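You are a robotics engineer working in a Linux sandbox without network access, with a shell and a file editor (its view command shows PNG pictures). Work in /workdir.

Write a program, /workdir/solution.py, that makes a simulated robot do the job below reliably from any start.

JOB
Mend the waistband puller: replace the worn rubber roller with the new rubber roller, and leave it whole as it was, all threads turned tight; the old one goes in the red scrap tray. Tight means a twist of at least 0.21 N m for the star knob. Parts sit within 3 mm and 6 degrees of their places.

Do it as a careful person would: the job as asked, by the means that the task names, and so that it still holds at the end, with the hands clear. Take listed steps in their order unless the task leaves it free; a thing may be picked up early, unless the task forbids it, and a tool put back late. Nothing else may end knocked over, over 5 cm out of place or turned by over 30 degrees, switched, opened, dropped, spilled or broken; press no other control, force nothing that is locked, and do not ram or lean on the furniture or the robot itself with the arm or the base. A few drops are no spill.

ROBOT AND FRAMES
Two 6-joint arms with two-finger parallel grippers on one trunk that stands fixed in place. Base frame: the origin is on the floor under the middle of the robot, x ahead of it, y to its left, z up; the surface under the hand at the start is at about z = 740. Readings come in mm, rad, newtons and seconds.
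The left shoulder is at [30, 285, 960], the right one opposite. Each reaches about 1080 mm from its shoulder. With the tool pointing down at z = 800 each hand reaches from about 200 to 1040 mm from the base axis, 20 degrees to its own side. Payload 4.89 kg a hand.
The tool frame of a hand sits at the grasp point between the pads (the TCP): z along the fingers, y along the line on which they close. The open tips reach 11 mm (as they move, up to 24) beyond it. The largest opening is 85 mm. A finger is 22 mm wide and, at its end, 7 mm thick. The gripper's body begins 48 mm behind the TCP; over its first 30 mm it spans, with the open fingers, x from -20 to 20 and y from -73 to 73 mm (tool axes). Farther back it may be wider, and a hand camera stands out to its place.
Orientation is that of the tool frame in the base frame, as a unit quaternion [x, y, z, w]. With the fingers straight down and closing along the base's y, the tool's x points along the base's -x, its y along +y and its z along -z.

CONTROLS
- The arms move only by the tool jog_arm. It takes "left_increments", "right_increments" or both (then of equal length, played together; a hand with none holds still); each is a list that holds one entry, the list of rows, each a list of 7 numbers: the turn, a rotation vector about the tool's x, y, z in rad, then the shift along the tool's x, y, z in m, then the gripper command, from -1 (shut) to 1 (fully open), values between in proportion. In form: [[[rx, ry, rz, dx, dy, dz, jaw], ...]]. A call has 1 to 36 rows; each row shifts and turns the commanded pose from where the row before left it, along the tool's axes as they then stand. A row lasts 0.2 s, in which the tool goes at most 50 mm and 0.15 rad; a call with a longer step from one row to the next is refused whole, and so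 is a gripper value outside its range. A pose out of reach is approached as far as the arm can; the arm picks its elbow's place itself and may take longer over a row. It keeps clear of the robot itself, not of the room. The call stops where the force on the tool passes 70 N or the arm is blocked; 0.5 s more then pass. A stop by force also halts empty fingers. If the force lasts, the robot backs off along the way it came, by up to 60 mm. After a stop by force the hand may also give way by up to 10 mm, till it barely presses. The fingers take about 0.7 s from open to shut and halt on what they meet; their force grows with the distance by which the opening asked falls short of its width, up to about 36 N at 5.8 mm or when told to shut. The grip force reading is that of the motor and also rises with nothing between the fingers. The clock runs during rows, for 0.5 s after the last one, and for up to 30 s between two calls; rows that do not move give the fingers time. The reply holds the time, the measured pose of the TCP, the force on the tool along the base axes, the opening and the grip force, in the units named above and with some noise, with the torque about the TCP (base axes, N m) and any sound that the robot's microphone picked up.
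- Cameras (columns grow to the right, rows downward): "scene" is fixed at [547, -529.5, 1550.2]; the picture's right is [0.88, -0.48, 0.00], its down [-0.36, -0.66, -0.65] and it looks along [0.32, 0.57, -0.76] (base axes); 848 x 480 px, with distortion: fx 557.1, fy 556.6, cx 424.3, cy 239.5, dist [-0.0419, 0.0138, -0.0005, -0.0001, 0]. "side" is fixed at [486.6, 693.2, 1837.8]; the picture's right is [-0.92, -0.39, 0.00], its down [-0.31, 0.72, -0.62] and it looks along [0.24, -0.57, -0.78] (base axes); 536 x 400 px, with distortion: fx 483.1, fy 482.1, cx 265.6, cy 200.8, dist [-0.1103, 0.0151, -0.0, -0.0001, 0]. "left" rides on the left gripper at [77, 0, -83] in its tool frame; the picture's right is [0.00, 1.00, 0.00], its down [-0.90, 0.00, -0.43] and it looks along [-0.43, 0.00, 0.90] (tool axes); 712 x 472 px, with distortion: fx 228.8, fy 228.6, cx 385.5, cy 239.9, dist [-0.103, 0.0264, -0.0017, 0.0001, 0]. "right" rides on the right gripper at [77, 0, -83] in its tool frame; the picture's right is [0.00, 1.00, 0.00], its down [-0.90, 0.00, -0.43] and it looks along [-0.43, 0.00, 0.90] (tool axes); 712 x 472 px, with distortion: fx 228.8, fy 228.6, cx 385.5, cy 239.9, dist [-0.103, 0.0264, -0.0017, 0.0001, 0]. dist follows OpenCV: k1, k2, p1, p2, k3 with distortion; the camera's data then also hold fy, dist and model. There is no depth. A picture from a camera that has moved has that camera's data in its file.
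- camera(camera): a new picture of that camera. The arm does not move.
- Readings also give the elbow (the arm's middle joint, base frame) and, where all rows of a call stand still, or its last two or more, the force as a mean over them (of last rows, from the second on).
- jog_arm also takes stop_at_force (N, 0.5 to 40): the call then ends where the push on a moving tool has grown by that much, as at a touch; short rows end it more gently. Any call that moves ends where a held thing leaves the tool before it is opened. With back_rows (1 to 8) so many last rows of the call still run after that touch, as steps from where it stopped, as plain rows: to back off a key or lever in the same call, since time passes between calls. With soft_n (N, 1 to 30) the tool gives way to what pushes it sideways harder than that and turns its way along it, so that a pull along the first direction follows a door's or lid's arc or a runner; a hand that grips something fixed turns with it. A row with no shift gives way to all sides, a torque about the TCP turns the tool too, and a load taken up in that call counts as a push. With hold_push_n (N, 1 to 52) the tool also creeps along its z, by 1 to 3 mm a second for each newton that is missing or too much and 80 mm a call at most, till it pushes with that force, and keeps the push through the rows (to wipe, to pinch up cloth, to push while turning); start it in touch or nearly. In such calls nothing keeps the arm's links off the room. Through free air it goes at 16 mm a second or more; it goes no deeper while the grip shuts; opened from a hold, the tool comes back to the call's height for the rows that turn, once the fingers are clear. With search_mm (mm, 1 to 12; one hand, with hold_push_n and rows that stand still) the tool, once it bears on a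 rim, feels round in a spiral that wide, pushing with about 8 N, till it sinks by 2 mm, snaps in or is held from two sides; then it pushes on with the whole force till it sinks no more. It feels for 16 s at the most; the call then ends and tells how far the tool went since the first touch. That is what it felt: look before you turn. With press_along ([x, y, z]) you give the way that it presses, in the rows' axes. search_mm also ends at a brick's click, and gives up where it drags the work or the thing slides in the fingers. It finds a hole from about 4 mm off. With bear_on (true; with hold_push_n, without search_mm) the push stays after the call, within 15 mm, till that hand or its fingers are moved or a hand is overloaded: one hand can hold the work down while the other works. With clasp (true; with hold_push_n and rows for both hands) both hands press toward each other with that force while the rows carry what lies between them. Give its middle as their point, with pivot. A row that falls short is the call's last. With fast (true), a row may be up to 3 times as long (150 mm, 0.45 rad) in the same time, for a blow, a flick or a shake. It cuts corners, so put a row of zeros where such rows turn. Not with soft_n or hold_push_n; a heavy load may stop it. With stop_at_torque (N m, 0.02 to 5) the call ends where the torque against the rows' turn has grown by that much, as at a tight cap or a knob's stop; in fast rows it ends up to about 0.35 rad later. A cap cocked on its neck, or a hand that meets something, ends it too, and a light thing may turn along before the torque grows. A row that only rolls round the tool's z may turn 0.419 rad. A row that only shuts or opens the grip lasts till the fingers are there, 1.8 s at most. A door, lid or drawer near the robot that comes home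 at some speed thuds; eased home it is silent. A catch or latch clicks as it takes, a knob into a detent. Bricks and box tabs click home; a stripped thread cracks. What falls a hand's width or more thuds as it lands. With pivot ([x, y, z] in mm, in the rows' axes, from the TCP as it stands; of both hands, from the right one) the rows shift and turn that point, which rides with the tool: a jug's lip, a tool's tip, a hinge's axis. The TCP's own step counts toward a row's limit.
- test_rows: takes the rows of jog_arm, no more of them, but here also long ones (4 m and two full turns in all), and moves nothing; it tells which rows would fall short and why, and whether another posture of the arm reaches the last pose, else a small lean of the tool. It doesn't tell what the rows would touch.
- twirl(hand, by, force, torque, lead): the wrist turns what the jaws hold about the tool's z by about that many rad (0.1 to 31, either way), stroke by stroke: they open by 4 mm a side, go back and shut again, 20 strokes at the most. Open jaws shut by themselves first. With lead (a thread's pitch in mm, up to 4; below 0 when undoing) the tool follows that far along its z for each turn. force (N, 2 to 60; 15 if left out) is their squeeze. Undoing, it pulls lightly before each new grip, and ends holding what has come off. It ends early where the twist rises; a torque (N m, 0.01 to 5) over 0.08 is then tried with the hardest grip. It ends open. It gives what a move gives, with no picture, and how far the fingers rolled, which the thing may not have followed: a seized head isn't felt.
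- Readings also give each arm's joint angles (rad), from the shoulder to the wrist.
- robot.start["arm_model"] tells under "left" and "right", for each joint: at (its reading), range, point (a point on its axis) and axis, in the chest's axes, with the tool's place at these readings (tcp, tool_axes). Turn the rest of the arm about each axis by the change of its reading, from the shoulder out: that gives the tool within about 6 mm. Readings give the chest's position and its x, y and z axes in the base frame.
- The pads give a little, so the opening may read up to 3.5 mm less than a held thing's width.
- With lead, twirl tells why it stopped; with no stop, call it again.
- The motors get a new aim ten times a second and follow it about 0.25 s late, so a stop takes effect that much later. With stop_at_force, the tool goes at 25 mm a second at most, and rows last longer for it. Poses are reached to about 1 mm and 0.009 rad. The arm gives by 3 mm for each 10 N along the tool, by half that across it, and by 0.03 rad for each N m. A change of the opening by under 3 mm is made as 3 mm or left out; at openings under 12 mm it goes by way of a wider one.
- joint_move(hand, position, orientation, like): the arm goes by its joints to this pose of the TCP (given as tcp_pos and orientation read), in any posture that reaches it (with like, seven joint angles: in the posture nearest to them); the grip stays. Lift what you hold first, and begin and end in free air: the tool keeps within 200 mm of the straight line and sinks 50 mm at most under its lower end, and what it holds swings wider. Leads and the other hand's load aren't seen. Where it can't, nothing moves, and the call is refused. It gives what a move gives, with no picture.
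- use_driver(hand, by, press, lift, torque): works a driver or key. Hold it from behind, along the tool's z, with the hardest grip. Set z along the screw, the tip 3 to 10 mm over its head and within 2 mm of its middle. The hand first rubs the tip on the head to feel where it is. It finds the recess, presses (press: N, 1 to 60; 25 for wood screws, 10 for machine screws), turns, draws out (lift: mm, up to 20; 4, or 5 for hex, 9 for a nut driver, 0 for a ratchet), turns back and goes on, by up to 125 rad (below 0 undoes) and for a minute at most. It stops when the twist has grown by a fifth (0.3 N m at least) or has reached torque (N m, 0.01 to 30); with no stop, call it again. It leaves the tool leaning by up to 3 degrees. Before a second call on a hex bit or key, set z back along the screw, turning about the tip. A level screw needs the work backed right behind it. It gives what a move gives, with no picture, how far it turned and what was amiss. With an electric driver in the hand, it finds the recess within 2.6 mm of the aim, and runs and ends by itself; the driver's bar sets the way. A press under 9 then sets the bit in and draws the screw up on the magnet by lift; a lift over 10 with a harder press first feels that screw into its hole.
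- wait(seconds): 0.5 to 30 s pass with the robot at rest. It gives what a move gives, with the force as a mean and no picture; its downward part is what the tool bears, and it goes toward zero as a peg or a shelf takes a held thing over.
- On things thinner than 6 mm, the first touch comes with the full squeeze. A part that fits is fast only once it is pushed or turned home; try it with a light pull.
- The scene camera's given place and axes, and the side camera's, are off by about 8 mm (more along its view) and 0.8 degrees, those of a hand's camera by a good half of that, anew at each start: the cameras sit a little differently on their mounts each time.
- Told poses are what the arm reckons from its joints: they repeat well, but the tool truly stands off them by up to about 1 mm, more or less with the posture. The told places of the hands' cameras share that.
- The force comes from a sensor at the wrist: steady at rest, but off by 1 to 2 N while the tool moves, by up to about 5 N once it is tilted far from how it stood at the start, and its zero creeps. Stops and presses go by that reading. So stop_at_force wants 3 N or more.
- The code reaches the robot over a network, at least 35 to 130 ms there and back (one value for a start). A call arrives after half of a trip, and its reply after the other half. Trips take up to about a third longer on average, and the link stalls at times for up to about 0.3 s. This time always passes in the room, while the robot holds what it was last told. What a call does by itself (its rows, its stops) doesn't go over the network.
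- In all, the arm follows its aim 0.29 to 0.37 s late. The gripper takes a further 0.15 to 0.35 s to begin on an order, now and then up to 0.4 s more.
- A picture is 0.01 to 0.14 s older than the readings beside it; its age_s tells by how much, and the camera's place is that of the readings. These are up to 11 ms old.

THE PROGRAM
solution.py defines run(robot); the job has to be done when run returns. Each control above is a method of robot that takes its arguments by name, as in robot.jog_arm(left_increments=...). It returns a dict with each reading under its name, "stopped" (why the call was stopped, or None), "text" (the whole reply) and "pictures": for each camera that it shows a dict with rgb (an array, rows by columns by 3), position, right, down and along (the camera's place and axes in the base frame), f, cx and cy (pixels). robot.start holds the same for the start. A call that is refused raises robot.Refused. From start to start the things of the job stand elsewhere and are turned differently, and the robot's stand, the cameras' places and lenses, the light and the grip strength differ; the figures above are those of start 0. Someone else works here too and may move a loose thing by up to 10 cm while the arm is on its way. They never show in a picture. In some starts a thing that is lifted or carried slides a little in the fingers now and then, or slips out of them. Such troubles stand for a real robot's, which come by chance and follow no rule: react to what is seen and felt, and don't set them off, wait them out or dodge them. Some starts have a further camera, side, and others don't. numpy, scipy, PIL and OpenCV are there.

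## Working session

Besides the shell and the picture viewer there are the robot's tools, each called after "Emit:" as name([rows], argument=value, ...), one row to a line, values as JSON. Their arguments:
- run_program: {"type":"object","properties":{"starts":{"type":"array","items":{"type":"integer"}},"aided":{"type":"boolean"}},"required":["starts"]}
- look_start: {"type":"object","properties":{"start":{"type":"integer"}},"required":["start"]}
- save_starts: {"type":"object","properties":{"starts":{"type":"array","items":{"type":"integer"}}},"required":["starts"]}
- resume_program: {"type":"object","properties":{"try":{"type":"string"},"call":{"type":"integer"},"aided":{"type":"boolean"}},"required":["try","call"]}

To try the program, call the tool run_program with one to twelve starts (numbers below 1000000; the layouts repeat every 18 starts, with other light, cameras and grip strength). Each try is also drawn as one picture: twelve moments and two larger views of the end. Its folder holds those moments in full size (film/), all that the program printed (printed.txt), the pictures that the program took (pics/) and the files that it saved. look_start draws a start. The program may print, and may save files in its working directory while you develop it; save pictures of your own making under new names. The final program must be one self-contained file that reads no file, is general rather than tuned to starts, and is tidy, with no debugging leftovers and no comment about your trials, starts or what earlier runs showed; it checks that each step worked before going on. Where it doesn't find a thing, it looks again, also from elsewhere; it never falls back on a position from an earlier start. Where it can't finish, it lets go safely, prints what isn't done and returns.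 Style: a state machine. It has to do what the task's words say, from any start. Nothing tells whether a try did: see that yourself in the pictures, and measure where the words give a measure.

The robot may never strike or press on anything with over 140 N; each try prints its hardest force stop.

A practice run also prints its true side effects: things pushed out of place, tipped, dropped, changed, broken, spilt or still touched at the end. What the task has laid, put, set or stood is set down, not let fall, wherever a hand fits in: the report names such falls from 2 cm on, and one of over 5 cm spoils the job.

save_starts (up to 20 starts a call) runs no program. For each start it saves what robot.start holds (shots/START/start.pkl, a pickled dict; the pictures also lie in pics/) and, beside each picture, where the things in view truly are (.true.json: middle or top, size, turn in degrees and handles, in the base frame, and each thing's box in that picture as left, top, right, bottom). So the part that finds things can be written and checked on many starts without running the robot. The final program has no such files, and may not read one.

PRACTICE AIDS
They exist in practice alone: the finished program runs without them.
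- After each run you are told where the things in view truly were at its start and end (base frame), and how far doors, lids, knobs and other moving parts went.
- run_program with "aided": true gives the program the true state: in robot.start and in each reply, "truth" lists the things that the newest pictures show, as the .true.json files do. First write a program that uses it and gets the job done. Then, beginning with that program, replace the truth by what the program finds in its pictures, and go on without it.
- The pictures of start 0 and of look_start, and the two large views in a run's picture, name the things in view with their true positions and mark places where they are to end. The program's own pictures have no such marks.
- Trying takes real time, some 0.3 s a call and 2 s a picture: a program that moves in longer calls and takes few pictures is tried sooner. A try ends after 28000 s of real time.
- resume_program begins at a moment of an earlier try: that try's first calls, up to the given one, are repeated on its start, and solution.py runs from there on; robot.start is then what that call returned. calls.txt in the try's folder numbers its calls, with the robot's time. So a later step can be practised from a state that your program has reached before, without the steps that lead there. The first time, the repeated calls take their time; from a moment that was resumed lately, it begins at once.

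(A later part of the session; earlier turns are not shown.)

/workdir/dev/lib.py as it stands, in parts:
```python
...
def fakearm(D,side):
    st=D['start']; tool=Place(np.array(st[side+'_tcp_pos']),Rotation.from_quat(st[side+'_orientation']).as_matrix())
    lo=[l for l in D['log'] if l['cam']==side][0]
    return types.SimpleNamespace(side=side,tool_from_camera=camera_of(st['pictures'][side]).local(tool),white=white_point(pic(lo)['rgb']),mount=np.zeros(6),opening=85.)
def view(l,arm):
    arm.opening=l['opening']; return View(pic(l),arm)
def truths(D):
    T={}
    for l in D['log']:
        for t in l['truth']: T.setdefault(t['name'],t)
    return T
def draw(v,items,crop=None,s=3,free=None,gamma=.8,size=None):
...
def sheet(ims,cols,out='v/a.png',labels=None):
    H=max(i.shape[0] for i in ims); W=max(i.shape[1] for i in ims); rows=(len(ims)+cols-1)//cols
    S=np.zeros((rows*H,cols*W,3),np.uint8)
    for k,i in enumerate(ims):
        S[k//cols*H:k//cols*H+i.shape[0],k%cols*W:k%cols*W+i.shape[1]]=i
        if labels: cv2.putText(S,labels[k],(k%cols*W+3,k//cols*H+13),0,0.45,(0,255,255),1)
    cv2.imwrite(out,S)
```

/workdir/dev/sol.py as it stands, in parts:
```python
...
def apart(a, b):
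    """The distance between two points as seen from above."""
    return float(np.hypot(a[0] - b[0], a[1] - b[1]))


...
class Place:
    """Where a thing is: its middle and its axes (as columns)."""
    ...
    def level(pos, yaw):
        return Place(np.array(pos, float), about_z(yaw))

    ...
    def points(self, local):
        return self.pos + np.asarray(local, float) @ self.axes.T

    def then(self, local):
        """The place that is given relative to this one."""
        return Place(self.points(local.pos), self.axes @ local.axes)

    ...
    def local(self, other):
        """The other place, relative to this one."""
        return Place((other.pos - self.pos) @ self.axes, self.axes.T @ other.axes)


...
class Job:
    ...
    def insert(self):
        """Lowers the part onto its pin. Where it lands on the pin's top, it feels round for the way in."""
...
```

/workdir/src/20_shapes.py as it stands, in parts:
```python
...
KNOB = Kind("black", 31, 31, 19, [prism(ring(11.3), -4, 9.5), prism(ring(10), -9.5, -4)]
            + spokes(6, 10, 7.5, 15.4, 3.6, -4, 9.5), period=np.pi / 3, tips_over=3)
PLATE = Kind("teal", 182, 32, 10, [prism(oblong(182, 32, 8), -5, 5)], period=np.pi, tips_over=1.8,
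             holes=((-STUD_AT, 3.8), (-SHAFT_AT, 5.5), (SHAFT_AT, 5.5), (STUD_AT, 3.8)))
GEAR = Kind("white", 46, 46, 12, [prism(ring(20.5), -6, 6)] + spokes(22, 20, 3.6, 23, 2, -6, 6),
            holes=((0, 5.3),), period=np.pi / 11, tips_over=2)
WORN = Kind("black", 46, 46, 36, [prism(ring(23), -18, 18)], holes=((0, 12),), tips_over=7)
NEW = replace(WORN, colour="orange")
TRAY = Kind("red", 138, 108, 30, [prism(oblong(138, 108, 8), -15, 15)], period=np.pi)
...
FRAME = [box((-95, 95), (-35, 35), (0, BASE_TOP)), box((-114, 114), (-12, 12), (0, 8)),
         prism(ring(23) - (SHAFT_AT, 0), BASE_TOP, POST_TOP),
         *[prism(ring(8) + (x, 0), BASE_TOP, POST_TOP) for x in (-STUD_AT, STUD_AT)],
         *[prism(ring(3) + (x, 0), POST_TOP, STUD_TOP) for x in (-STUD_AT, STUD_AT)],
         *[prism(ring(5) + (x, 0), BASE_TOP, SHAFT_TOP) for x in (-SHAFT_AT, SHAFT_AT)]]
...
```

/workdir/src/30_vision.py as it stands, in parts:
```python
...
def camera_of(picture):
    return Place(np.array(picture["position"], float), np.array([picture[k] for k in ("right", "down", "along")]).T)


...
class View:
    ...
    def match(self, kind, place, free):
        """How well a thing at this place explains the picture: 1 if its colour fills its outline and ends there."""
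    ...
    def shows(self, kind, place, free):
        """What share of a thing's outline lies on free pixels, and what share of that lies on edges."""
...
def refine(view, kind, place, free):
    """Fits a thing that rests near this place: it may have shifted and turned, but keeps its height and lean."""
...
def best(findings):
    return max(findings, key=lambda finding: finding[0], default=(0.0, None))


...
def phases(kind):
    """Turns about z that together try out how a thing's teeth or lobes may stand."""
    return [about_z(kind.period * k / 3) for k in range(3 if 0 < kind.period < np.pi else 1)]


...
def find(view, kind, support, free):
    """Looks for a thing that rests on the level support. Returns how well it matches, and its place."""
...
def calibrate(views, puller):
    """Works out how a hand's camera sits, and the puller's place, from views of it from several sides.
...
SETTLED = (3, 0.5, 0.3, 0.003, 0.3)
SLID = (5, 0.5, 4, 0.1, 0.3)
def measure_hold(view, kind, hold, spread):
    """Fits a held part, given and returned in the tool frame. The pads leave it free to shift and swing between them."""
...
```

```bash
cd /workdir && grep -n -v "picture" runs/013_start2/trace.txt | cut -c1-200 | sed -n '56,150p'; echo; cut -c1-200 runs/013_start9/trace.txt
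```

```text
74:CHOOSE t=625 #79 second star knob -> table
75:PLAN t=625 #79 bearing plate -> table
76:     grip right yaw 90 tilt 0.00 open 50 goal table cpu 0.5
77:APPROACH t=625 #79 bearing plate -> table
79:     confirm bearing plate seat True match 0.97
80:     est seat [819.5   0.4 817.7] yaw -90.0 lean 0.0 hold None true ([820.0, 0.0, 818.0], -90.0, 0)
81:TAKE t=629 #81 bearing plate -> table
82:     #84 jog_arm r {'stop_at_force': 5.0} [819.4, 0.5, 838.6] F [0.1, 0.8, 0.1] Tz 0.0 open 50.4 
84:     est hand [818.9   0.1 817.5] yaw -90.0 lean 0.2 hold [ 0.5  0.3 21.1] true ([819.0, 0.0, 818.0], -90.0, 0)
85:LIFT t=638 #86 bearing plate -> table
86:     #87 jog_arm r {'stop_at_force': 40} [819.4, 0.8, 882.5] F [0.5, 1.3, -2.1] Tz -0.03 open 32.0 
87:CARRY t=641 #87 bearing plate -> table
89:     est hand [619.6  39.5 860.4] yaw -90.0 lean 0.5 hold [ 0.7  0.3 21.6] true ([620.0, 40.0, 861.0], -90.0, 0)
90:SET_DOWN t=644 #89 bearing plate -> table
91:     #91 jog_arm r {'stop_at_force': 4} [620.6, 40.5, 765.5] F [-0.8, 1.2, 0.7] Tz 0.01 open 32.0 stopped in row 31 (right hand): the force on the tool changed by as much as was asked; the commande
92:RELEASE t=652 #91 bearing plate -> table
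93:     #93 jog_arm r {'stop_at_force': 10} [620.1, 40.2, 882.5] F [1.0, 0.8, -0.2] Tz -0.01 open 50.4 
94:VERIFY t=661 #93 bearing plate -> table
96:     confirm bearing plate loose True match 0.94
97:     est loose [620.1  40.2 744.7] yaw -90.0 lean 0.0 hold None true ([621.0, 40.0, 745.0], -90.0, 0)
98:CHOOSE t=663 #95 bearing plate -> table
99:PLAN t=663 #95 nylon gear -> table
100:     grip right yaw 75 tilt 0.00 open 64 goal table cpu 1.3
101:APPROACH t=663 #95 nylon gear -> table
103:     confirm nylon gear seat True match 0.98
104:     est seat [819.6 -22.9 805.7] yaw -84.6 lean 0.0 hold None true ([820.0, -23.0, 806.0], -90.0, 0)
105:TAKE t=668 #97 nylon gear -> table
106:     #100 jog_arm r {'stop_at_force': 5.0} [819.6, -22.3, 823.9] F [0.4, 1.0, -0.7] Tz 0.0 open 64.4 
108:     est hand [818.6 -23.7 806.3] yaw -84.6 lean 0.6 hold [ 1.8  0.4 17.7] true ([820.0, -23.0, 806.0], -90.0, 0)
109:LIFT t=677 #102 nylon gear -> table
110:     #103 jog_arm r {'stop_at_force': 40} [819.4, -22.4, 882.4] F [0.7, 0.2, -0.9] Tz -0.02 open 43.9 
111:CARRY t=682 #103 nylon gear -> table
113:     est hand [720.2  19.8 864.9] yaw -129.3 lean 0.8 hold [ 2.   0.3 17.4] true ([721.0, 20.0, 864.0], -135.0, 0)
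114:SET_DOWN t=685 #105 nylon gear -> table
115:     #107 jog_arm r {'stop_at_force': 4} [722.1, 21.0, 764.1] F [1.0, 1.0, 0.5] Tz -0.01 open 43.9 stopped in row 31 (right hand): the force on the tool changed by as much as was asked; the comman
116:RELEASE t=693 #107 nylon gear -> table
117:     #109 jog_arm r {'stop_at_force': 10} [721.6, 20.5, 880.8] F [1.0, -0.2, -0.4] Tz -0.01 open 64.4 
118:VERIFY t=702 #109 nylon gear -> table
120:     confirm nylon gear loose True match 0.98
121:     est loose [721.4  20.8 745.7] yaw 1.6 lean 0.0 hold None true ([722.0, 20.0, 746.0], -135.0, 0)
122:CHOOSE t=704 #111 nylon gear -> table
123:PLAN t=704 #111 worn roller -> tray
124:     grip left yaw -90 tilt 0.00 open 64 goal tray cpu 0.8
125:APPROACH t=704 #111 worn roller -> tray
127:     confirm worn roller seat True match 0.64
128:     est seat [820.  -23.4 781.7] yaw -91.5 lean 0.0 hold None true ([820.0, -23.0, 782.0], -90.0, 0)
129:TAKE t=720 #116 worn roller -> tray
130:     #119 jog_arm l {'stop_at_force': 5.0} [819.9, -23.4, 792.3] F [0.5, 0.1, 0.1] Tz -0.01 open 64.4 
132:     est hand [820.1 -23.2 781.9] yaw -89.1 lean 0.4 hold [ 0.4 -0.  10.7] true ([820.0, -23.0, 782.0], -90.0, 0)
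133:LIFT t=731 #121 worn roller -> tray
134:     #122 jog_arm l {'stop_at_force': 40} [820.1, -23.2, 881.6] F [0.6, 0.6, -2.1] Tz -0.01 open 46.0 
135:CARRY t=736 #122 worn roller -> tray
137:     confirm scrap tray loose False match 0.61
138:     spot scrap tray False loose False match 0.48
140:     est hand [660.5 220.6 870.9] yaw 1.1 lean 0.7 hold [ 0.2 -0.  10.8] true ([661.0, 221.0, 872.0], 0.0, 0)
141:SET_DOWN t=745 #126 worn roller -> table
142:     #128 jog_arm l {'stop_at_force': 4} [659.8, 220.5, 768.6] F [0.5, -0.1, 0.0] Tz 0.01 open 46.0 stopped in row 30 (left hand): the force on the tool changed by as much as was asked; the comman
143:RELEASE t=753 #128 worn roller -> table
144:     #130 jog_arm l {'stop_at_force': 10} [659.9, 220.1, 881.4] F [-0.1, 0.1, -0.9] Tz -0.02 open 63.9 
145:VERIFY t=762 #130 worn roller -> table
147:     confirm worn roller loose True match 0.98
148:     est loose [659.9 220.3 757.7] yaw -1.8 lean 0.0 hold None true ([660.0, 220.0, 758.0], 0.0, 0)
149:CHOOSE t=764 #132 worn roller -> table
150:SEARCH t=764 #132 worn roller -> table
152:     spot scrap tray False lost False match 0.40
154:     spot scrap tray False lost False match 0.66
156:     spot scrap tray False lost False match 0.46
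158:     spot scrap tray False lost False match 0.56
160:     spot scrap tray True loose (array([847.8, 302.9, 754.7]), 'lean 0') match 0.78
161:     est loose [659.9 220.3 757.7] yaw -1.8 lean 0.0 hold None true ([660.0, 220.0, 758.0], 0.0, 0)
162:CHOOSE t=793 #143 worn roller -> table
163:PLAN t=793 #143 worn roller -> tray
164:     grip left yaw 0 tilt 0.00 open 64 goal tray cpu 0.9
165:APPROACH t=793 #143 worn roller -> tray
167:     confirm worn roller loose True match 0.90
168:     est loose [660.2 220.3 757.7] yaw -2.9 lean 0.0 hold None true ([660.0, 220.0, 758.0], 0.0, 0)
169:TAKE t=798 #145 worn roller -> tray
170:     #148 jog_arm l {'stop_at_force': 5.0} [659.9, 220.0, 767.9] F [0.5, 0.6, 0.5] Tz 0.0 open 63.9 
171:  TROUBLE the fingers missed the worn roller
172:     est lost [660.2 220.3 757.7] yaw -2.9 lean 0.0 hold None true ([660.0, 220.0, 758.0], 0.0, 0)
173:RECOVER t=809 #149 worn roller -> tray
174:     #151 jog_arm l {'stop_at_force': 15} [660.1, 220.1, 880.4] F [0.1, -0.4, -0.7] Tz -0.01 open 64.4 
175:CHOOSE t=818 #151 worn roller -> tray
176:SEARCH t=818 #151 worn roller -> tray
178:     spot worn roller True loose (array([562.5, 208. , 757.7]), 'lean 0') match 0.77
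179:     est loose [562.5 208.  757.7] yaw 4.0 lean 0.0 hold None true ([562.0, 208.0, 758.0], -2.0, 0)
180:CHOOSE t=822 #154 worn roller -> tray
181:PLAN t=822 #154 worn roller -> tray
182:     grip left yaw -15 tilt 0.00 open 64 goal tray cpu 1.1
183:APPROACH t=822 #154 worn roller -> tray
185:     confirm worn roller loose True match 0.90
186:     est loose [562.2 207.9 757.7] yaw 3.3 lean 0.0 hold None true ([562.0, 208.0, 758.0], -2.0, 0)
187:TAKE t=825 #156 worn roller -> tray
188:     #159 jog_arm l {'stop_at_force': 5.0} [562.3, 207.6, 767.4] F [-0.1, 0.5, -0.1] Tz -0.01 open 64.4 
190:     est hand [562.5 207.9 757.5] yaw 4.7 lean 0.0 hold [ 0.4 -0.  10.1] true ([562.0, 208.0, 758.0], -2.0, 0)

SURVEY t=0 #0  -> None
     #2 picture 0
     #4 picture 1
GAUGE t=6 #4  -> None
     #10 picture 2
     #12 picture 3
     #15 picture 4
     #17 picture 5
     #20 picture 6
     #22 picture 7
     #25 picture 8
     #28 picture 9
  TROUBLE the views of the left hand do not agree on the puller
     table 740.0 puller [ 860.7 -111.3  740. ] 90.35 card (array([1031.2, -216.2,  872.5]), 11) [('new roller', 'lost', None), ('scrap tray', 'lost', None)]
GIVE_UP t=76 #28  -> None
```

```bash
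cd /workdir && cat >> dev/lib.py <<'E'
def load(run):
    fs=sorted(glob.glob('/workdir/runs/%s/log*.pkl'%run),key=lambda s:int(s.split('log')[-1][:-4])); D=None
    for f in fs[:4]:
        d=pickle.load(open(f,'rb'))
        if D is None: D=d
        else: D['log']+=d['log']
    return D
def rview(D,k,final=True):
    l=D['log'][k]; arm=fakearm(D,l['cam'])
    arm.mount=[m for m in D['log'] if m['cam']==l['cam']][-1]['mount'] if final else l['mount']
    return view(l,arm)
def P(p): return None if p is None else Place(*p)
def tr(l,name,near=None):
    T=[t for t in l['truth'] if t['name']==name and 'centre' in t]
    if near is not None and T: return min(T,key=lambda t:apart(t['centre'],near))
    return T[0] if T else None
E
grep -n "picture" runs/013_start2/trace.txt | sed -n '25,40p'; python3 - <<'E'
import sys; sys.path.insert(0,'dev')
from lib import *
D=load('013_start2')
for k in (0,1,28,29,30,31,32,33,34,35,36): 
    l=D['log'][k]; print(k,l['tag'],l['cam'],[t for t in l['truth'] if 'tray' in t['name']])
E
```

```text
112:     #105 picture 24
119:     #111 picture 25
126:     #116 picture 26
131:     #121 picture 27
136:     #124 picture 28
139:     #126 picture 29
146:     #132 picture 30
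151:     #134 picture 31
153:     #136 picture 32
155:     #139 picture 33
157:     #141 picture 34
159:     #143 picture 35
166:     #145 picture 36
177:     #154 picture 37
184:     #156 picture 38
189:     #161 picture 39
0 survey left [{'name': 'red scrap tray', 'top': [851.0, 300.0, 744.0], 'size': [138.0, 108.0], 'yaw': -63.0}, {'name': 'red scrap tray', 'centre': [851.0, 300.0, 755.0], 'size': [150.0, 120.0, 30.0], 'yaw': -63.0, 'tilt': 0, 'foot_top_z': [740.0, 770.0]}]
1 survey right [{'name': 'red scrap tray', 'top': [851.0, 300.0, 744.0], 'size': [138.0, 108.0], 'yaw': -63.0}, {'name': 'red scrap tray', 'centre': [851.0, 300.0, 755.0], 'size': [150.0, 120.0, 30.0], 'yaw': -63.0, 'tilt': 0, 'foot_top_z': [740.0, 770.0]}]
28 carry left [{'name': 'red scrap tray', 'top': [851.0, 300.0, 744.0], 'size': [138.0, 108.0], 'yaw': -63.0}, {'name': 'red scrap tray', 'centre': [851.0, 300.0, 755.0], 'size': [150.0, 120.0, 30.0], 'yaw': -63.0, 'tilt': 0, 'foot_top_z': [740.0, 770.0]}]
29 carry left [{'name': 'red scrap tray', 'top': [851.0, 300.0, 744.0], 'size': [138.0, 108.0], 'yaw': -63.0}, {'name': 'red scrap tray', 'centre': [851.0, 300.0, 755.0], 'size': [150.0, 120.0, 30.0], 'yaw': -63.0, 'tilt': 0, 'foot_top_z': [740.0, 770.0]}]
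30 verify left [{'name': 'red scrap tray', 'top': [851.0, 300.0, 744.0], 'size': [138.0, 108.0], 'yaw': -63.0}, {'name': 'red scrap tray', 'centre': [851.0, 300.0, 755.0], 'size': [150.0, 120.0, 30.0], 'yaw': -63.0, 'tilt': 0, 'foot_top_z': [740.0, 770.0]}]
31 search left [{'name': 'red scrap tray', 'top': [851.0, 300.0, 744.0], 'size': [138.0, 108.0], 'yaw': -63.0}, {'name': 'red scrap tray', 'centre': [851.0, 300.0, 755.0], 'size': [150.0, 120.0, 30.0], 'yaw': -63.0, 'tilt': 0, 'foot_top_z': [740.0, 770.0]}]
32 search left [{'name': 'red scrap tray', 'top': [851.0, 300.0, 744.0], 'size': [138.0, 108.0], 'yaw': -63.0}, {'name': 'red scrap tray', 'centre': [851.0, 300.0, 755.0], 'size': [150.0, 120.0, 30.0], 'yaw': -63.0, 'tilt': 0, 'foot_top_z': [740.0, 770.0]}]
33 search left [{'name': 'red scrap tray', 'top': [851.0, 300.0, 744.0], 'size': [138.0, 108.0], 'yaw': -63.0}, {'name': 'red scrap tray', 'centre': [851.0, 300.0, 755.0], 'size': [150.0, 120.0, 30.0], 'yaw': -63.0, 'tilt': 0, 'foot_top_z': [740.0, 770.0]}]
34 search left [{'name': 'red scrap tray', 'top': [851.0, 300.0, 744.0], 'size': [138.0, 108.0], 'yaw': -63.0}, {'name': 'red scrap tray', 'centre': [851.0, 300.0, 755.0], 'size': [150.0, 120.0, 30.0], 'yaw': -63.0, 'tilt': 0, 'foot_top_z': [740.0, 770.0]}]
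35 search left [{'name': 'red scrap tray', 'top': [851.0, 300.0, 744.0], 'size': [138.0, 108.0], 'yaw': -63.0}, {'name': 'red scrap tray', 'centre': [851.0, 300.0, 755.0], 'size': [150.0, 120.0, 30.0], 'yaw': -63.0, 'tilt': 0, 'foot_top_z': [740.0, 770.0]}]
36 approach left [{'name': 'red scrap tray', 'top': [851.0, 300.0, 744.0], 'size': [138.0, 108.0], 'yaw': -63.0}, {'name': 'red scrap tray', 'centre': [851.0, 300.0, 755.0], 'size': [150.0, 120.0, 30.0], 'yaw': -63.0, 'tilt': 0, 'foot_top_z': [740.0, 770.0]}]
```

```bash
cd /workdir && sed -i 's/^TRAY = .*/TRAY = Kind("red", 150, 120, 30, [prism(oblong(150, 120, 3), -15, 15)], period=np.pi)/' src/20_shapes.py && cat > dev/t6.py <<'E'
from lib import *
D=load('013_start2'); ims=[]; lab=[]
for k in (0,1,28,29,30,31,32,33,34,35,36,37):
    l=D['log'][k]; v=rview(D,k); t=tr(l,'red scrap tray')
    bodies=[P(l['puller'] or D['log'][20]['puller']).points(b) for b in FRAME]
    if l['hold'] and l['tag']=='carry': bodies.append(v.tool.then(P(l['hold'])).points(WORN.pieces[0]))
    free=v.free(bodies); pl=Place.level(t['centre'],np.radians(t['yaw']))
    s,p=find(v,TRAY,740,free); s2,p2=refine(v,TRAY,pl,free)
    print(k,'%.2f'%s,p and (p.pos-pl.pos),'%.2f'%s2,p2.pos-pl.pos,np.array(v.shows(TRAY,p2,free)),'%.2f'%v.match(TRAY,p2,free))
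    ims.append(draw(v,[(TRAY,pl)],'auto',2,free,size=380)); lab.append(str(k))
sheet(ims,4,labels=lab)
E
python3 dev/t6.py
```

```text
0 0.86 [-1.53 -0.42  0.  ] 0.86 [-1.5  -0.43  0.  ] [1.   0.75] 0.90
1 0.74 [-0.39 -0.39  0.  ] 0.75 [-0.21 -0.68  0.  ] [1.   0.64] 0.86
28 0.67 [-1.54 -0.41  0.  ] 0.73 [-1.42 -0.45  0.  ] [0.75 0.49] 0.95
29 0.07 [ 42.84 -40.14   0.  ] 0.53 [-0.18  0.69  0.  ] [0.32 0.71] 0.98
30 0.89 [-1.52  0.69  0.  ] 0.89 [-1.55  0.7   0.  ] [0.65 0.83] 0.89
31 0.92 [-1.43 -0.26  0.  ] 0.92 [-1.45 -0.32  0.  ] [1.   0.73] 0.97
32 0.53 [-0.56  0.38  0.  ] 0.57 [-0.9   0.28  0.  ] [1.   0.25] 0.96
33 0.92 [-1.29 -0.29  0.  ] 0.92 [-1.3  -0.31  0.  ] [1.   0.71] 0.99
34 0.47 [-0.76  1.23  0.  ] 0.76 [-1.28 -0.11  0.  ] [0.89 0.51] 0.97
35 0.89 [-1.06  0.    0.  ] 0.89 [-1.14 -0.06  0.  ] [1.   0.79] 0.90
36 0.89 [-1.16  0.49  0.  ] 0.89 [-1.15  0.6   0.  ] [0.66 0.84] 0.89
37 0.23 [ 25.29 -47.61   0.  ] 0.82 [-0.82  0.94  0.  ] [0.79 0.68] 0.90
```

View /workdir/v/a.png

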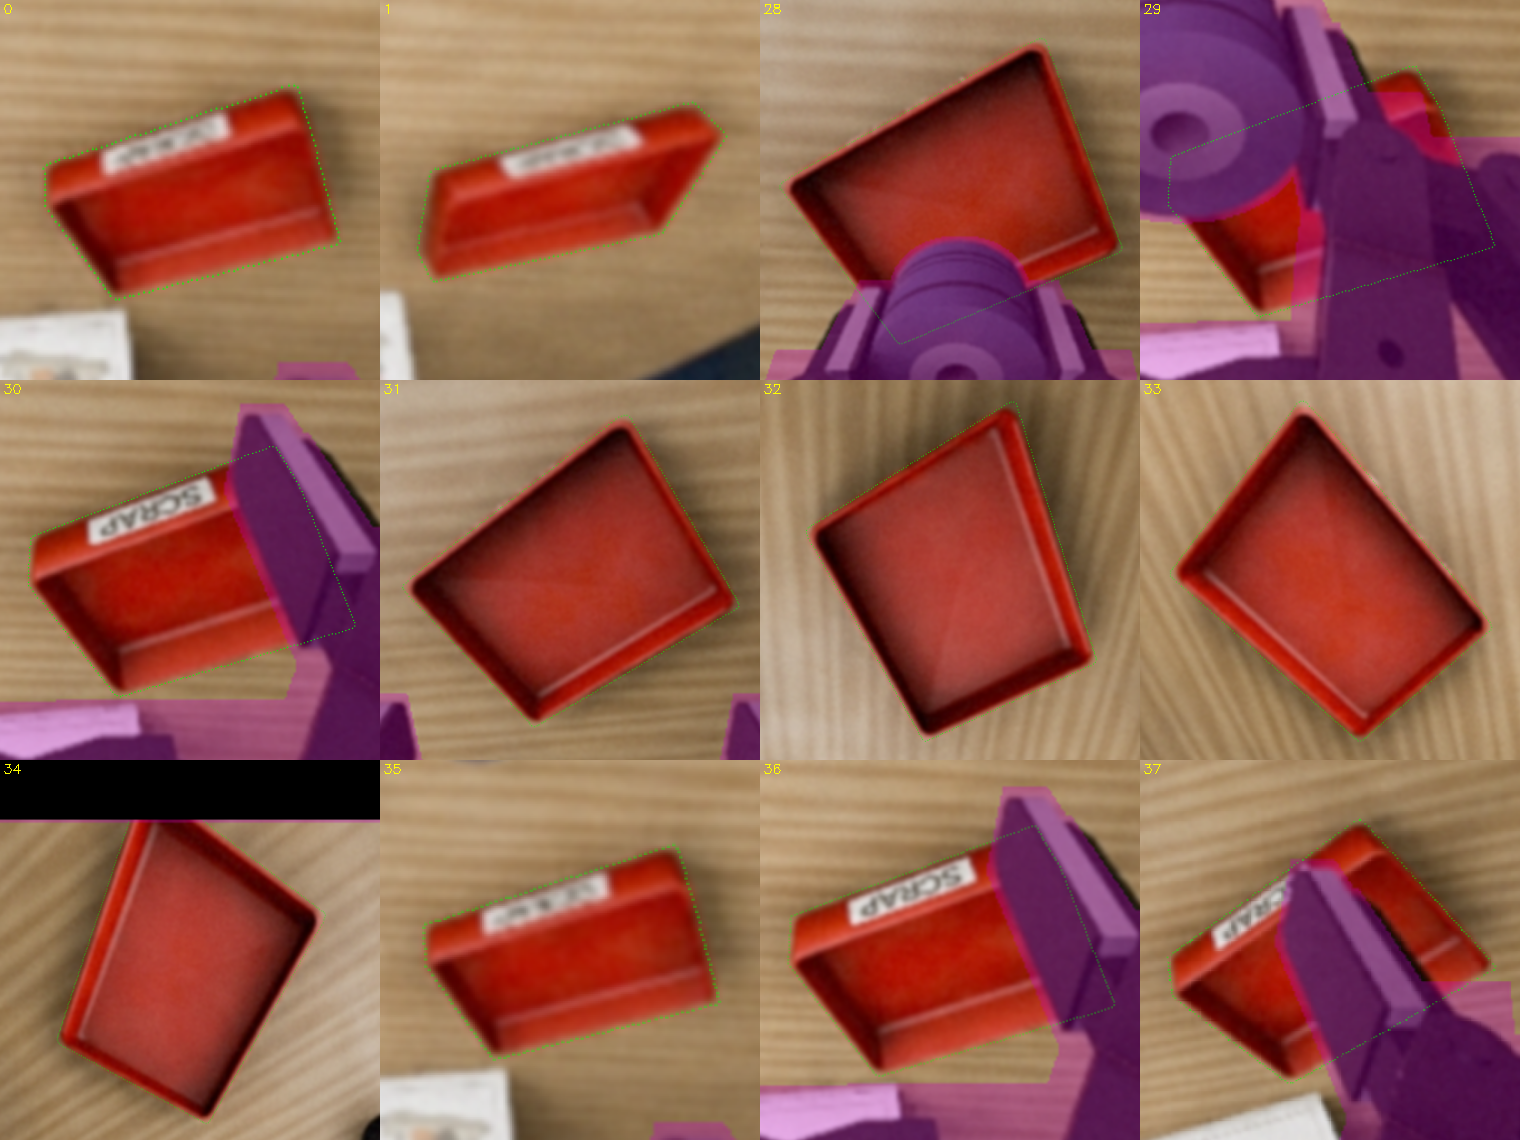

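```bash
cd /workdir && sed -i 's/^TRAY = .*/TRAY = Kind("red", 150, 120, 30, [prism(oblong(149, 119, 5), -15, 14.5)], period=np.pi)/' src/20_shapes.py && python3 dev/t6.py && cat > dev/t7.py <<'E'
from lib import *
ims=[]; lab=[]
KN={'first star knob':KNOB,'second star knob':KNOB,'bearing plate':PLATE,'nylon gear':GEAR,'worn roller':WORN,'new roller':NEW}
TN={'first star knob':'star knob','second star knob':'star knob','worn roller':'worn rubber roller','new roller':'new rubber roller'}
for run in ('013_start0','013_start2','013_start4'):
    D=load(run)
    for k,l in enumerate(D['log'][:30]):
        if l['hold'] is None or l['tag'] not in('take','carry','insert'): continue
        v=rview(D,k); kind=KN[l['part']]; hold=P(l['hold']); t=tr(l,TN.get(l['part'],l['part']),v.tool.pos)
        out='%s %d %s %s true %s tilt %s'%(run[4:],k,l['tag'],l['part'][:10],v.tool.local(Place(np.array(t['centre']),np.eye(3))).pos.round(1),t['tilt'])
        res=[]
        for sp in (SETTLED,SLID):
            m,h=best(measure_hold(v,kind,Place(hold.pos,hold.axes@ph),sp) for ph in phases(kind)); res.append(h)
            out+=' | %.2f %s lean %.1f sharp %.2f'%(m,h.pos.round(1),np.degrees(v.tool.then(h).lean),v.shows(kind,v.tool.then(h),v.free(margin=3))[1])
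        print(out)
        if kind is KNOB and len(ims)<16:
            for h in res: ims.append(draw(v,[(kind,v.tool.then(h))],'auto',4,v.free(margin=3),size=380)); lab.append('%s %d'%(run[4:],k))
sheet(ims,4,labels=lab)
E
python3 dev/t7.py
```

```text
0 0.91 [-1.24 -0.39  0.  ] 0.91 [-1.34 -0.42  0.  ] [1.   0.82] 0.91
1 0.87 [-0.73 -0.1   0.  ] 0.87 [-0.76 -0.1   0.  ] [1.  0.8] 0.87
28 0.95 [-1.45 -0.3   0.  ] 0.95 [-1.42 -0.32  0.  ] [0.75 0.85] 0.95
29 0.07 [ 42.84 -40.14   0.  ] 0.57 [-0.31  0.46  0.  ] [0.32 0.91] 0.99
30 0.89 [-1.24  0.39  0.  ] 0.89 [-1.24  0.39  0.  ] [0.66 0.94] 0.89
31 0.97 [-1.38 -0.2   0.  ] 0.97 [-1.38 -0.21  0.  ] [1.   0.89] 0.97
32 0.87 [-0.45  0.47  0.  ] 0.89 [-0.63  0.37  0.  ] [1.  0.7] 0.97
33 0.99 [-1.16 -0.41  0.  ] 0.99 [-1.2 -0.4  0. ] [1.   0.82] 0.99
34 0.69 [-0.61  1.1   0.  ] 0.70 [-0.7   1.17  0.  ] [0.9  0.42] 0.97
35 0.91 [-0.89 -0.03  0.  ] 0.91 [-0.89 -0.01  0.  ] [1.   0.82] 0.91
36 0.90 [-0.79  0.36  0.  ] 0.90 [-0.83  0.34  0.  ] [0.66 0.94] 0.90
37 0.25 [ 25.64 -47.51   0.  ] 0.90 [-0.68  0.84  0.  ] [0.78 0.79] 0.91
start0 11 take first star true [ 0.1 -0.7 18. ] tilt 0 | 0.97 [ 0.  -0.  17.5] lean 0.0 sharp 0.81 | 0.98 [-0.6 -0.1 18.4] lean 3.7 sharp 0.78
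start0 12 carry first star true [-0.3 -0.4 18.1] tilt 1 | 0.94 [-0.2 -0.  17.6] lean 0.0 sharp 0.85 | 0.96 [-1.4 -0.1 19.3] lean 2.7 sharp 0.84
start0 15 take second sta true [ 0.3 -0.8 18.4] tilt 0 | 0.97 [ 0.6 -0.1 17.7] lean 0.3 sharp 0.77 | 0.98 [-0.8 -0.1 19.4] lean 0.9 sharp 0.75
start0 16 carry second sta true [-0.1 -1.2 18.1] tilt 0 | 0.70 [-2.2 -2.5 17.5] lean 0.0 sharp 0.47 | 0.72 [ 0.2 -1.5 13.6] lean 12.9 sharp 0.50
start2 11 take first star true [-0.1 -0.1 17.2] tilt 0 | 0.97 [-0.4  0.1 17.2] lean 0.0 sharp 0.83 | 0.97 [-2.3 -0.  19.3] lean 5.0 sharp 0.82
start2 12 carry first star true [ 0.3 -0.1 17.4] tilt 0 | 0.96 [ 0.6  0.1 17.4] lean 0.2 sharp 0.85 | 0.98 [-2.2 -0.1 20.8] lean 4.2 sharp 0.85
start2 15 take second sta true [-0.7 -0.3 17.8] tilt 0 | 0.96 [-0.5  0.4 17.7] lean 0.3 sharp 0.76 | 0.94 [-1.4  0.5 18.9] lean 4.5 sharp 0.72
start2 16 carry second sta true [-0.1 -0.2 18.9] tilt 1 | 0.72 [ 0.5  0.3 17.9] lean 0.6 sharp 0.87 | 0.75 [-1.2  0.3 20.3] lean 3.1 sharp 0.84
start2 19 take bearing pl true [ 0.7  0.2 20.6] tilt 0 | 0.97 [ 0.5  0.3 21.1] lean 0.2 sharp 0.91 | 0.97 [ 0.6  0.3 21.1] lean 0.3 sharp 0.91
start2 20 carry bearing pl true [ 0.2 -0.1 20.9] tilt 0 | 0.94 [ 0.7  0.3 21.5] lean 0.6 sharp 0.96 | 0.95 [ 0.7  0.3 21.6] lean 0.5 sharp 0.95
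start2 23 take nylon gear true [ 0.8 -0.8 17.9] tilt 0 | 0.76 [ 1.8  0.4 17.7] lean 0.6 sharp 0.85 | 0.75 [ 2.6  0.4 16.6] lean 1.1 sharp 0.84
start2 24 carry nylon gear true [ 1.2  0.  18.3] tilt 0 | 0.90 [ 1.9  0.3 17.6] lean 0.3 sharp 0.86 | 0.90 [ 2.   0.3 17.4] lean 0.8 sharp 0.87
start2 27 take worn rolle true [ 0.5 -0.2 10.6] tilt 0 | 0.44 [ 0.4 -0.  10.7] lean 0.4 sharp 0.69 | 0.44 [ 0.3 -0.  10.7] lean 0.5 sharp 0.68
start2 28 carry worn rolle true [ 0.5 -0.1 10.1] tilt 0 | 0.93 [ 0.2 -0.  10.8] lean 0.4 sharp 0.99 | 0.93 [ 0.2 -0.  10.8] lean 0.4 sharp 0.98
start2 29 carry worn rolle true [-0.4  0.4  9.8] tilt 0 | 0.98 [ 0.2 -0.  10.8] lean 0.7 sharp 0.99 | 0.98 [ 0.2 -0.  10.8] lean 0.7 sharp 0.98
start4 11 take first star true [ 0.7 -0.8 17.6] tilt 0 | 0.98 [ 0.2  0.3 17.2] lean 0.0 sharp 0.88 | 0.99 [-1.2  0.3 18.7] lean 6.9 sharp 0.86
start4 12 carry first star true [ 1.1 -0.8 18.2] tilt 1 | 0.89 [ 0.3  0.1 17.4] lean 0.4 sharp 0.85 | 0.90 [-2.4  0.2 20.7] lean 7.5 sharp 0.86
start4 13 carry first star true [ 1.1 -0.8 17.7] tilt 8 | 0.99 [-2.4  0.2 20.7] lean 0.5 sharp 0.85 | 1.00 [-3.2  0.2 21.7] lean 0.5 sharp 0.79
start4 16 take second sta true [ 1.4 -0.6 17.6] tilt 0 | 0.98 [ 0.8  0.1 17.1] lean 0.3 sharp 0.82 | 0.99 [-1.   0.2 19.3] lean 6.6 sharp 0.81
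start4 17 carry second sta true [-0.2 -0.5 17.9] tilt 1 | 0.96 [ 0.7  0.2 17.3] lean 0.2 sharp 0.86 | 0.99 [-1.7  0.2 20.1] lean 6.2 sharp 0.89
start4 18 carry second sta true [ 0.2 -0.9 17.8] tilt 7 | 0.99 [-1.7  0.3 20.1] lean 0.6 sharp 0.85 | 0.99 [-2.1  0.3 20.7] lean 0.9 sharp 0.82
start4 21 take bearing pl true [-0.9 -0.7 19.8] tilt 0 | 0.99 [ 0.   0.2 21. ] lean 0.0 sharp 0.91 | 0.99 [ 0.   0.2 21.2] lean 0.0 sharp 0.91
start4 22 carry bearing pl true [-1.  -0.7 19.9] tilt 0 | 0.97 [-0.2  0.2 20.6] lean 0.0 sharp 0.97 | 0.97 [-0.2  0.2 20.5] lean 0.0 sharp 0.97
start4 25 take nylon gear true [ 0.5 -0.7 17.7] tilt 0 | 0.79 [ 1.2  0.  17. ] lean 0.0 sharp 0.59 | 0.79 [ 1.8  0.1 16.1] lean 0.0 sharp 0.61
start4 26 carry nylon gear true [ 0.4 -0.8 18. ] tilt 0 | 0.94 [ 1.1  0.1 17.1] lean 0.0 sharp 0.76 | 0.94 [ 1.   0.1 17.2] lean 0.0 sharp 0.74
start4 29 take worn rolle true [-2.   0.1 11. ] tilt 0 | 0.50 [-0.5  0.2 11.2] lean 0.5 sharp 0.63 | 0.50 [ 0.3  0.2 10.7] lean 0.9 sharp 0.63
```

View /workdir/v/a.png

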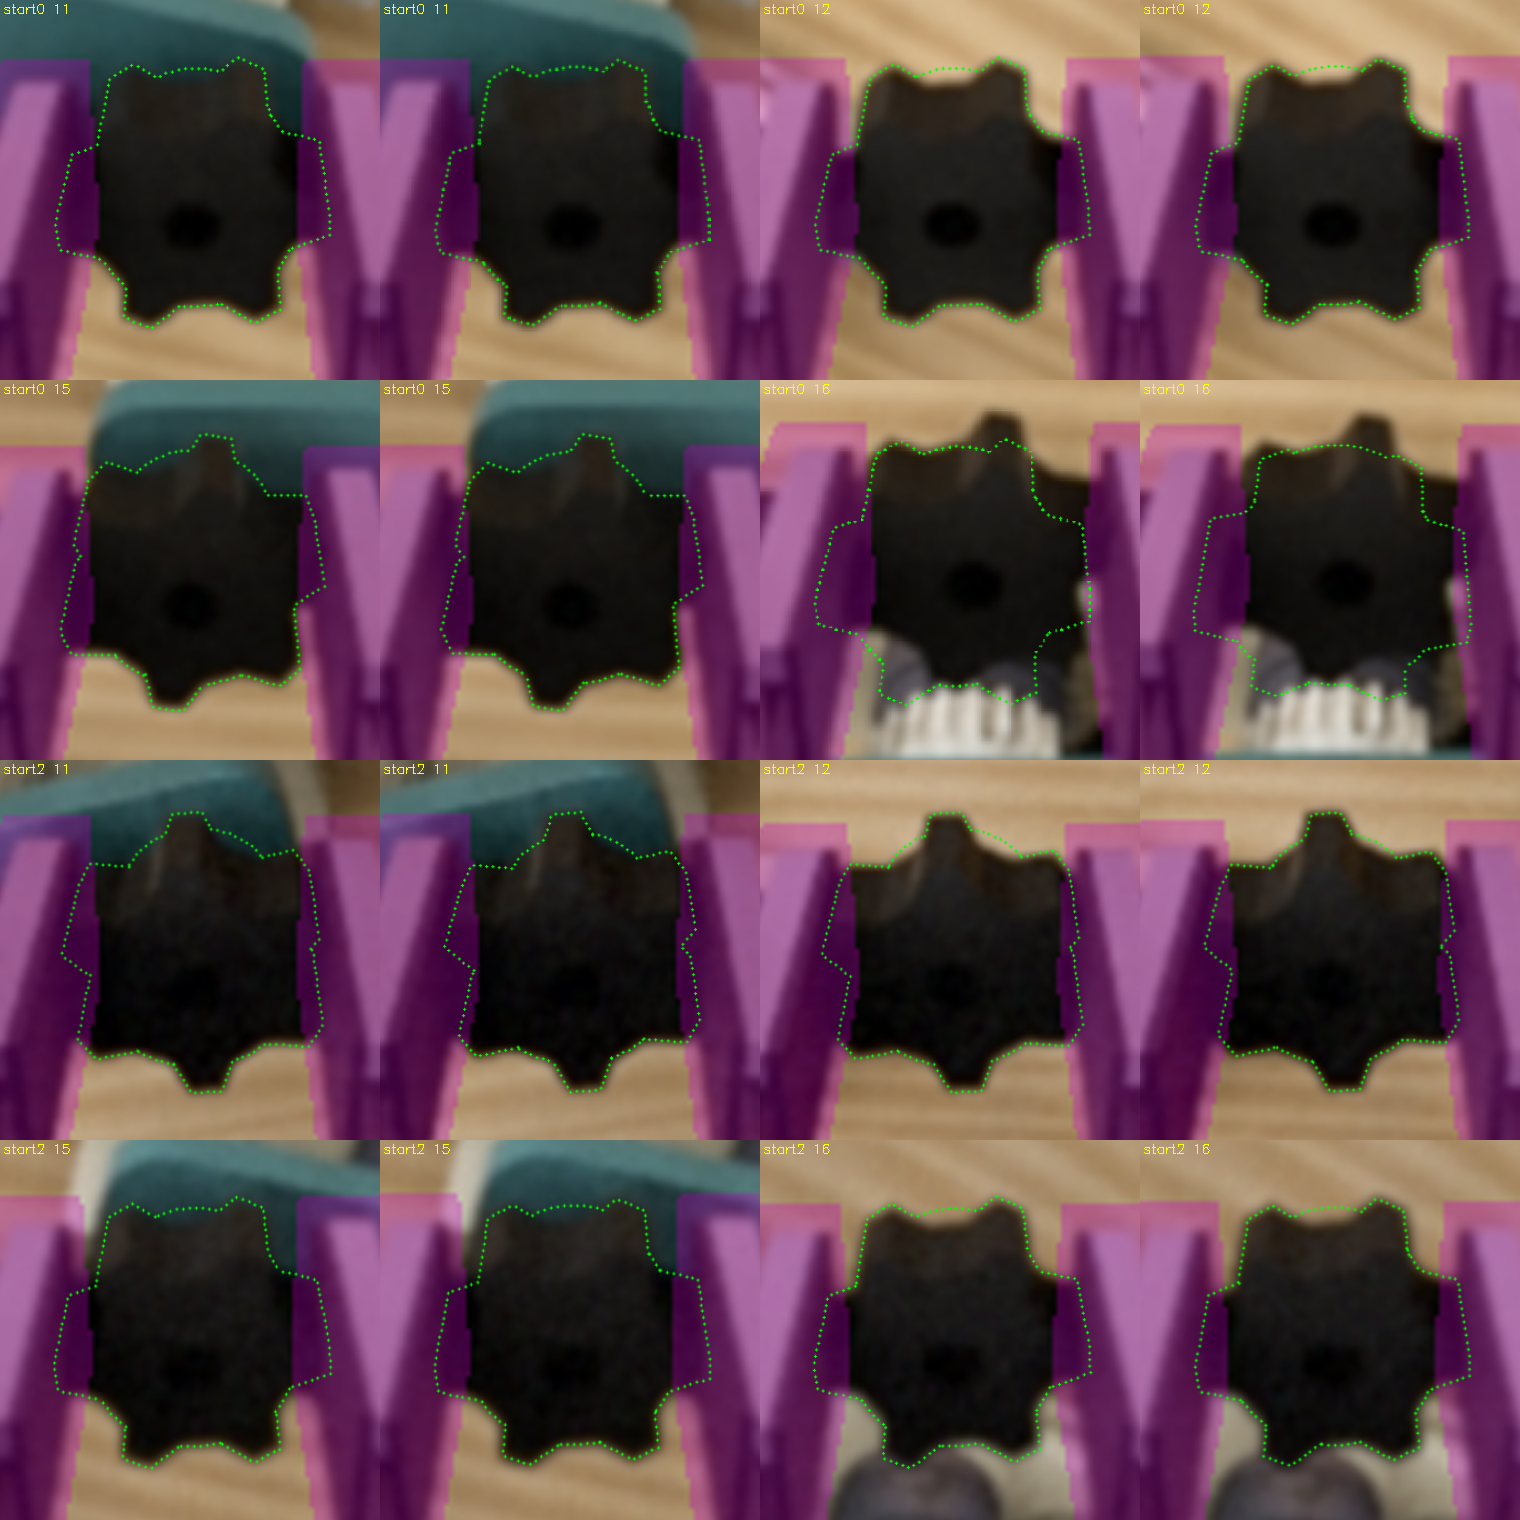

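```bash
cd /workdir && cat > dev/t8.py <<'E'
from lib import *
TN={'first star knob':'star knob','second star knob':'star knob','worn roller':'worn rubber roller','new roller':'new rubber roller'}
for run in sys.argv[1:]:
    fs=sorted(glob.glob('/workdir/runs/%s/log*.pkl'%run),key=lambda s:int(s.split('log')[-1][:-4])); k=-1; last={}; ref=None; n=0
    for f in fs:
        D=pickle.load(open(f,'rb')); st=D['start']
        for l in D['log']:
            k+=1; side=l['cam']; tool=Place(np.array(st[side+'_tcp_pos']),Rotation.from_quat(st[side+'_orientation']).as_matrix())
            tool=camera_of(l['pic']).then(camera_of(st['pictures'][side]).local(tool))
            held=None
            if l['hold'] is not None:
                t=held=tr(l,TN.get(l['part'],l['part']),tool.pos)
                if t:
                    h=tool.local(Place(np.array(t['centre']),np.eye(3))).pos
                    if l['tag']=='take': ref=h
                    else:
                        n+=1
                        if np.linalg.norm(h-ref)>1.9 or t['tilt']>1: print(run,k,l['tag'],l['part'],'slid',(h-ref).round(1),'tilt',t['tilt'])
            for t in l['truth']:
                if 'centre' in t and t['name']!='star knob':
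                    if t is not held and t['name'] in last and last[t['name']] is not None and apart(last[t['name']],t['centre'])>4: print(run,k,l['tag'],'moved',t['name'],last[t['name']],t['centre'])
                    last[t['name']]=None if t is held else t['centre']
    print(run,n,'carry pictures')
E
python3 dev/t8.py 013_start0 013_start2 013_start4; grep -c "" runs/013_start2/calls.txt; grep -n -A12 "the fingers missed" runs/013_start4/trace.txt | cut -c1-180 | head -30
```

```text
013_start0 2 carry pictures
013_start2 37 search moved worn rubber roller [660.0, 220.0, 758.0] [562.0, 208.0, 758.0]
013_start2 154 carry pictures
013_start4 13 carry first star knob slid [0.5 0.  0.1] tilt 8
013_start4 18 carry second star knob slid [-1.2 -0.2  0.2] tilt 7
013_start4 31 carry worn roller slid [ 1.9 -0.4  0.2] tilt 0
013_start4 109 search moved worn rubber roller [660.0, 219.0, 758.0] [625.0, 278.0, 758.0]
013_start4 132 carry pictures
2726
473:  TROUBLE the fingers missed the worn roller
474-     est lost [660.7 219.4 757.9] yaw 3.3 lean 0.0 hold None true ([660.0, 219.0, 758.0], -1.0, 0)
475-RECOVER t=1414 #418 worn roller -> tray
476-     #420 jog_arm l {'stop_at_force': 15} [660.4, 219.2, 880.6] F [-0.2, 0.6, -0.6] Tz -0.01 open 63.6 
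477-CHOOSE t=1423 #420 worn roller -> tray
478-SEARCH t=1423 #420 worn roller -> tray
479-     #426 picture 109
480-     confirm worn roller seat False match -0.02
481-     spot worn roller False lost False match 0.00
482-     #428 picture 110
483-     spot worn roller True loose (array([625. , 278.6, 757.9]), 'lean 0') match 0.83
484-     est loose [625.  278.6 757.9] yaw -4.4 lean 0.0 hold None true ([625.0, 278.0, 758.0], -2.0, 0)
485-CHOOSE t=1437 #428 worn roller -> tray
```

```bash
cd /workdir && cat > dev/t9.py <<'E'
from lib import *
D=load('013_start9'); ims=[]; lab=[]
T=truths(D); c=np.array(T['bearing plate']['centre'])
for side in ('left','right'):
    arm=fakearm(D,side); V=[view(l,arm) for l in D['log'] if l['cam']==side]
    for v in V:
        s,p=find(v,PLATE,813,v.free()); print(side,'%.2f'%s,p and (p.pos-c,np.degrees(p.yaw)),v.tool.pos)
        if side=='left': ims.append(draw(v,[(PLATE,p)] if p else [],None,1))
    r=calibrate(V,Place.level((860.7,-111.3,740),np.radians(90.35))); print(r and (r[0].pos,np.degrees(r[0].yaw)),arm.mount)
sheet(ims,2)
E
python3 dev/t9.py
```

```text
left 0.80 (array([8.23, 2.57, 0.  ]), np.float64(89.9086956285798)) [ 559.71  169.92 1030.18]
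left 0.45 (array([-1.49,  4.78,  0.  ]), np.float64(89.96751347702856)) [793.74 -67.95 914.73]
left 0.26 (array([-9.45,  6.1 ,  0.  ]), np.float64(89.47600303340603)) [767.47 -97.5  929.88]
left 0.36 (array([-0.47,  2.52,  0.  ]), np.float64(89.46502281244454)) [811.12 -31.55 929.54]
left 0.30 (array([-6.85, -0.84,  0.  ]), np.float64(89.46468355964008)) [798.04 -49.74 949.3 ]
None [0. 0. 0. 0. 0. 0.]
right 0.81 (array([ -9.31, -11.32,   0.  ]), np.float64(90.34778379332758)) [ 559.88 -170.73 1030.57]
right 0.76 (array([-1.95, -8.24,  0.  ]), np.float64(90.05392055444109)) [ 850.29 -114.6   914.48]
right 0.56 (array([-6.21, 11.22,  0.  ]), np.float64(89.74086243183588)) [ 833.01 -164.31  930.11]
right 0.51 (array([  5.72, -14.  ,   0.  ]), np.float64(89.7051603659842)) [804.66 -91.3  929.62]
right 0.77 (array([-1.03, 16.88,  0.  ]), np.float64(89.68845787776459)) [ 786.61 -157.86  949.38]
(array([870.35, -99.94, 740.  ]), np.float64(90.02436046363103)) [ 2.57  2.78 -0.44 -0.    0.01  0.  ]
```

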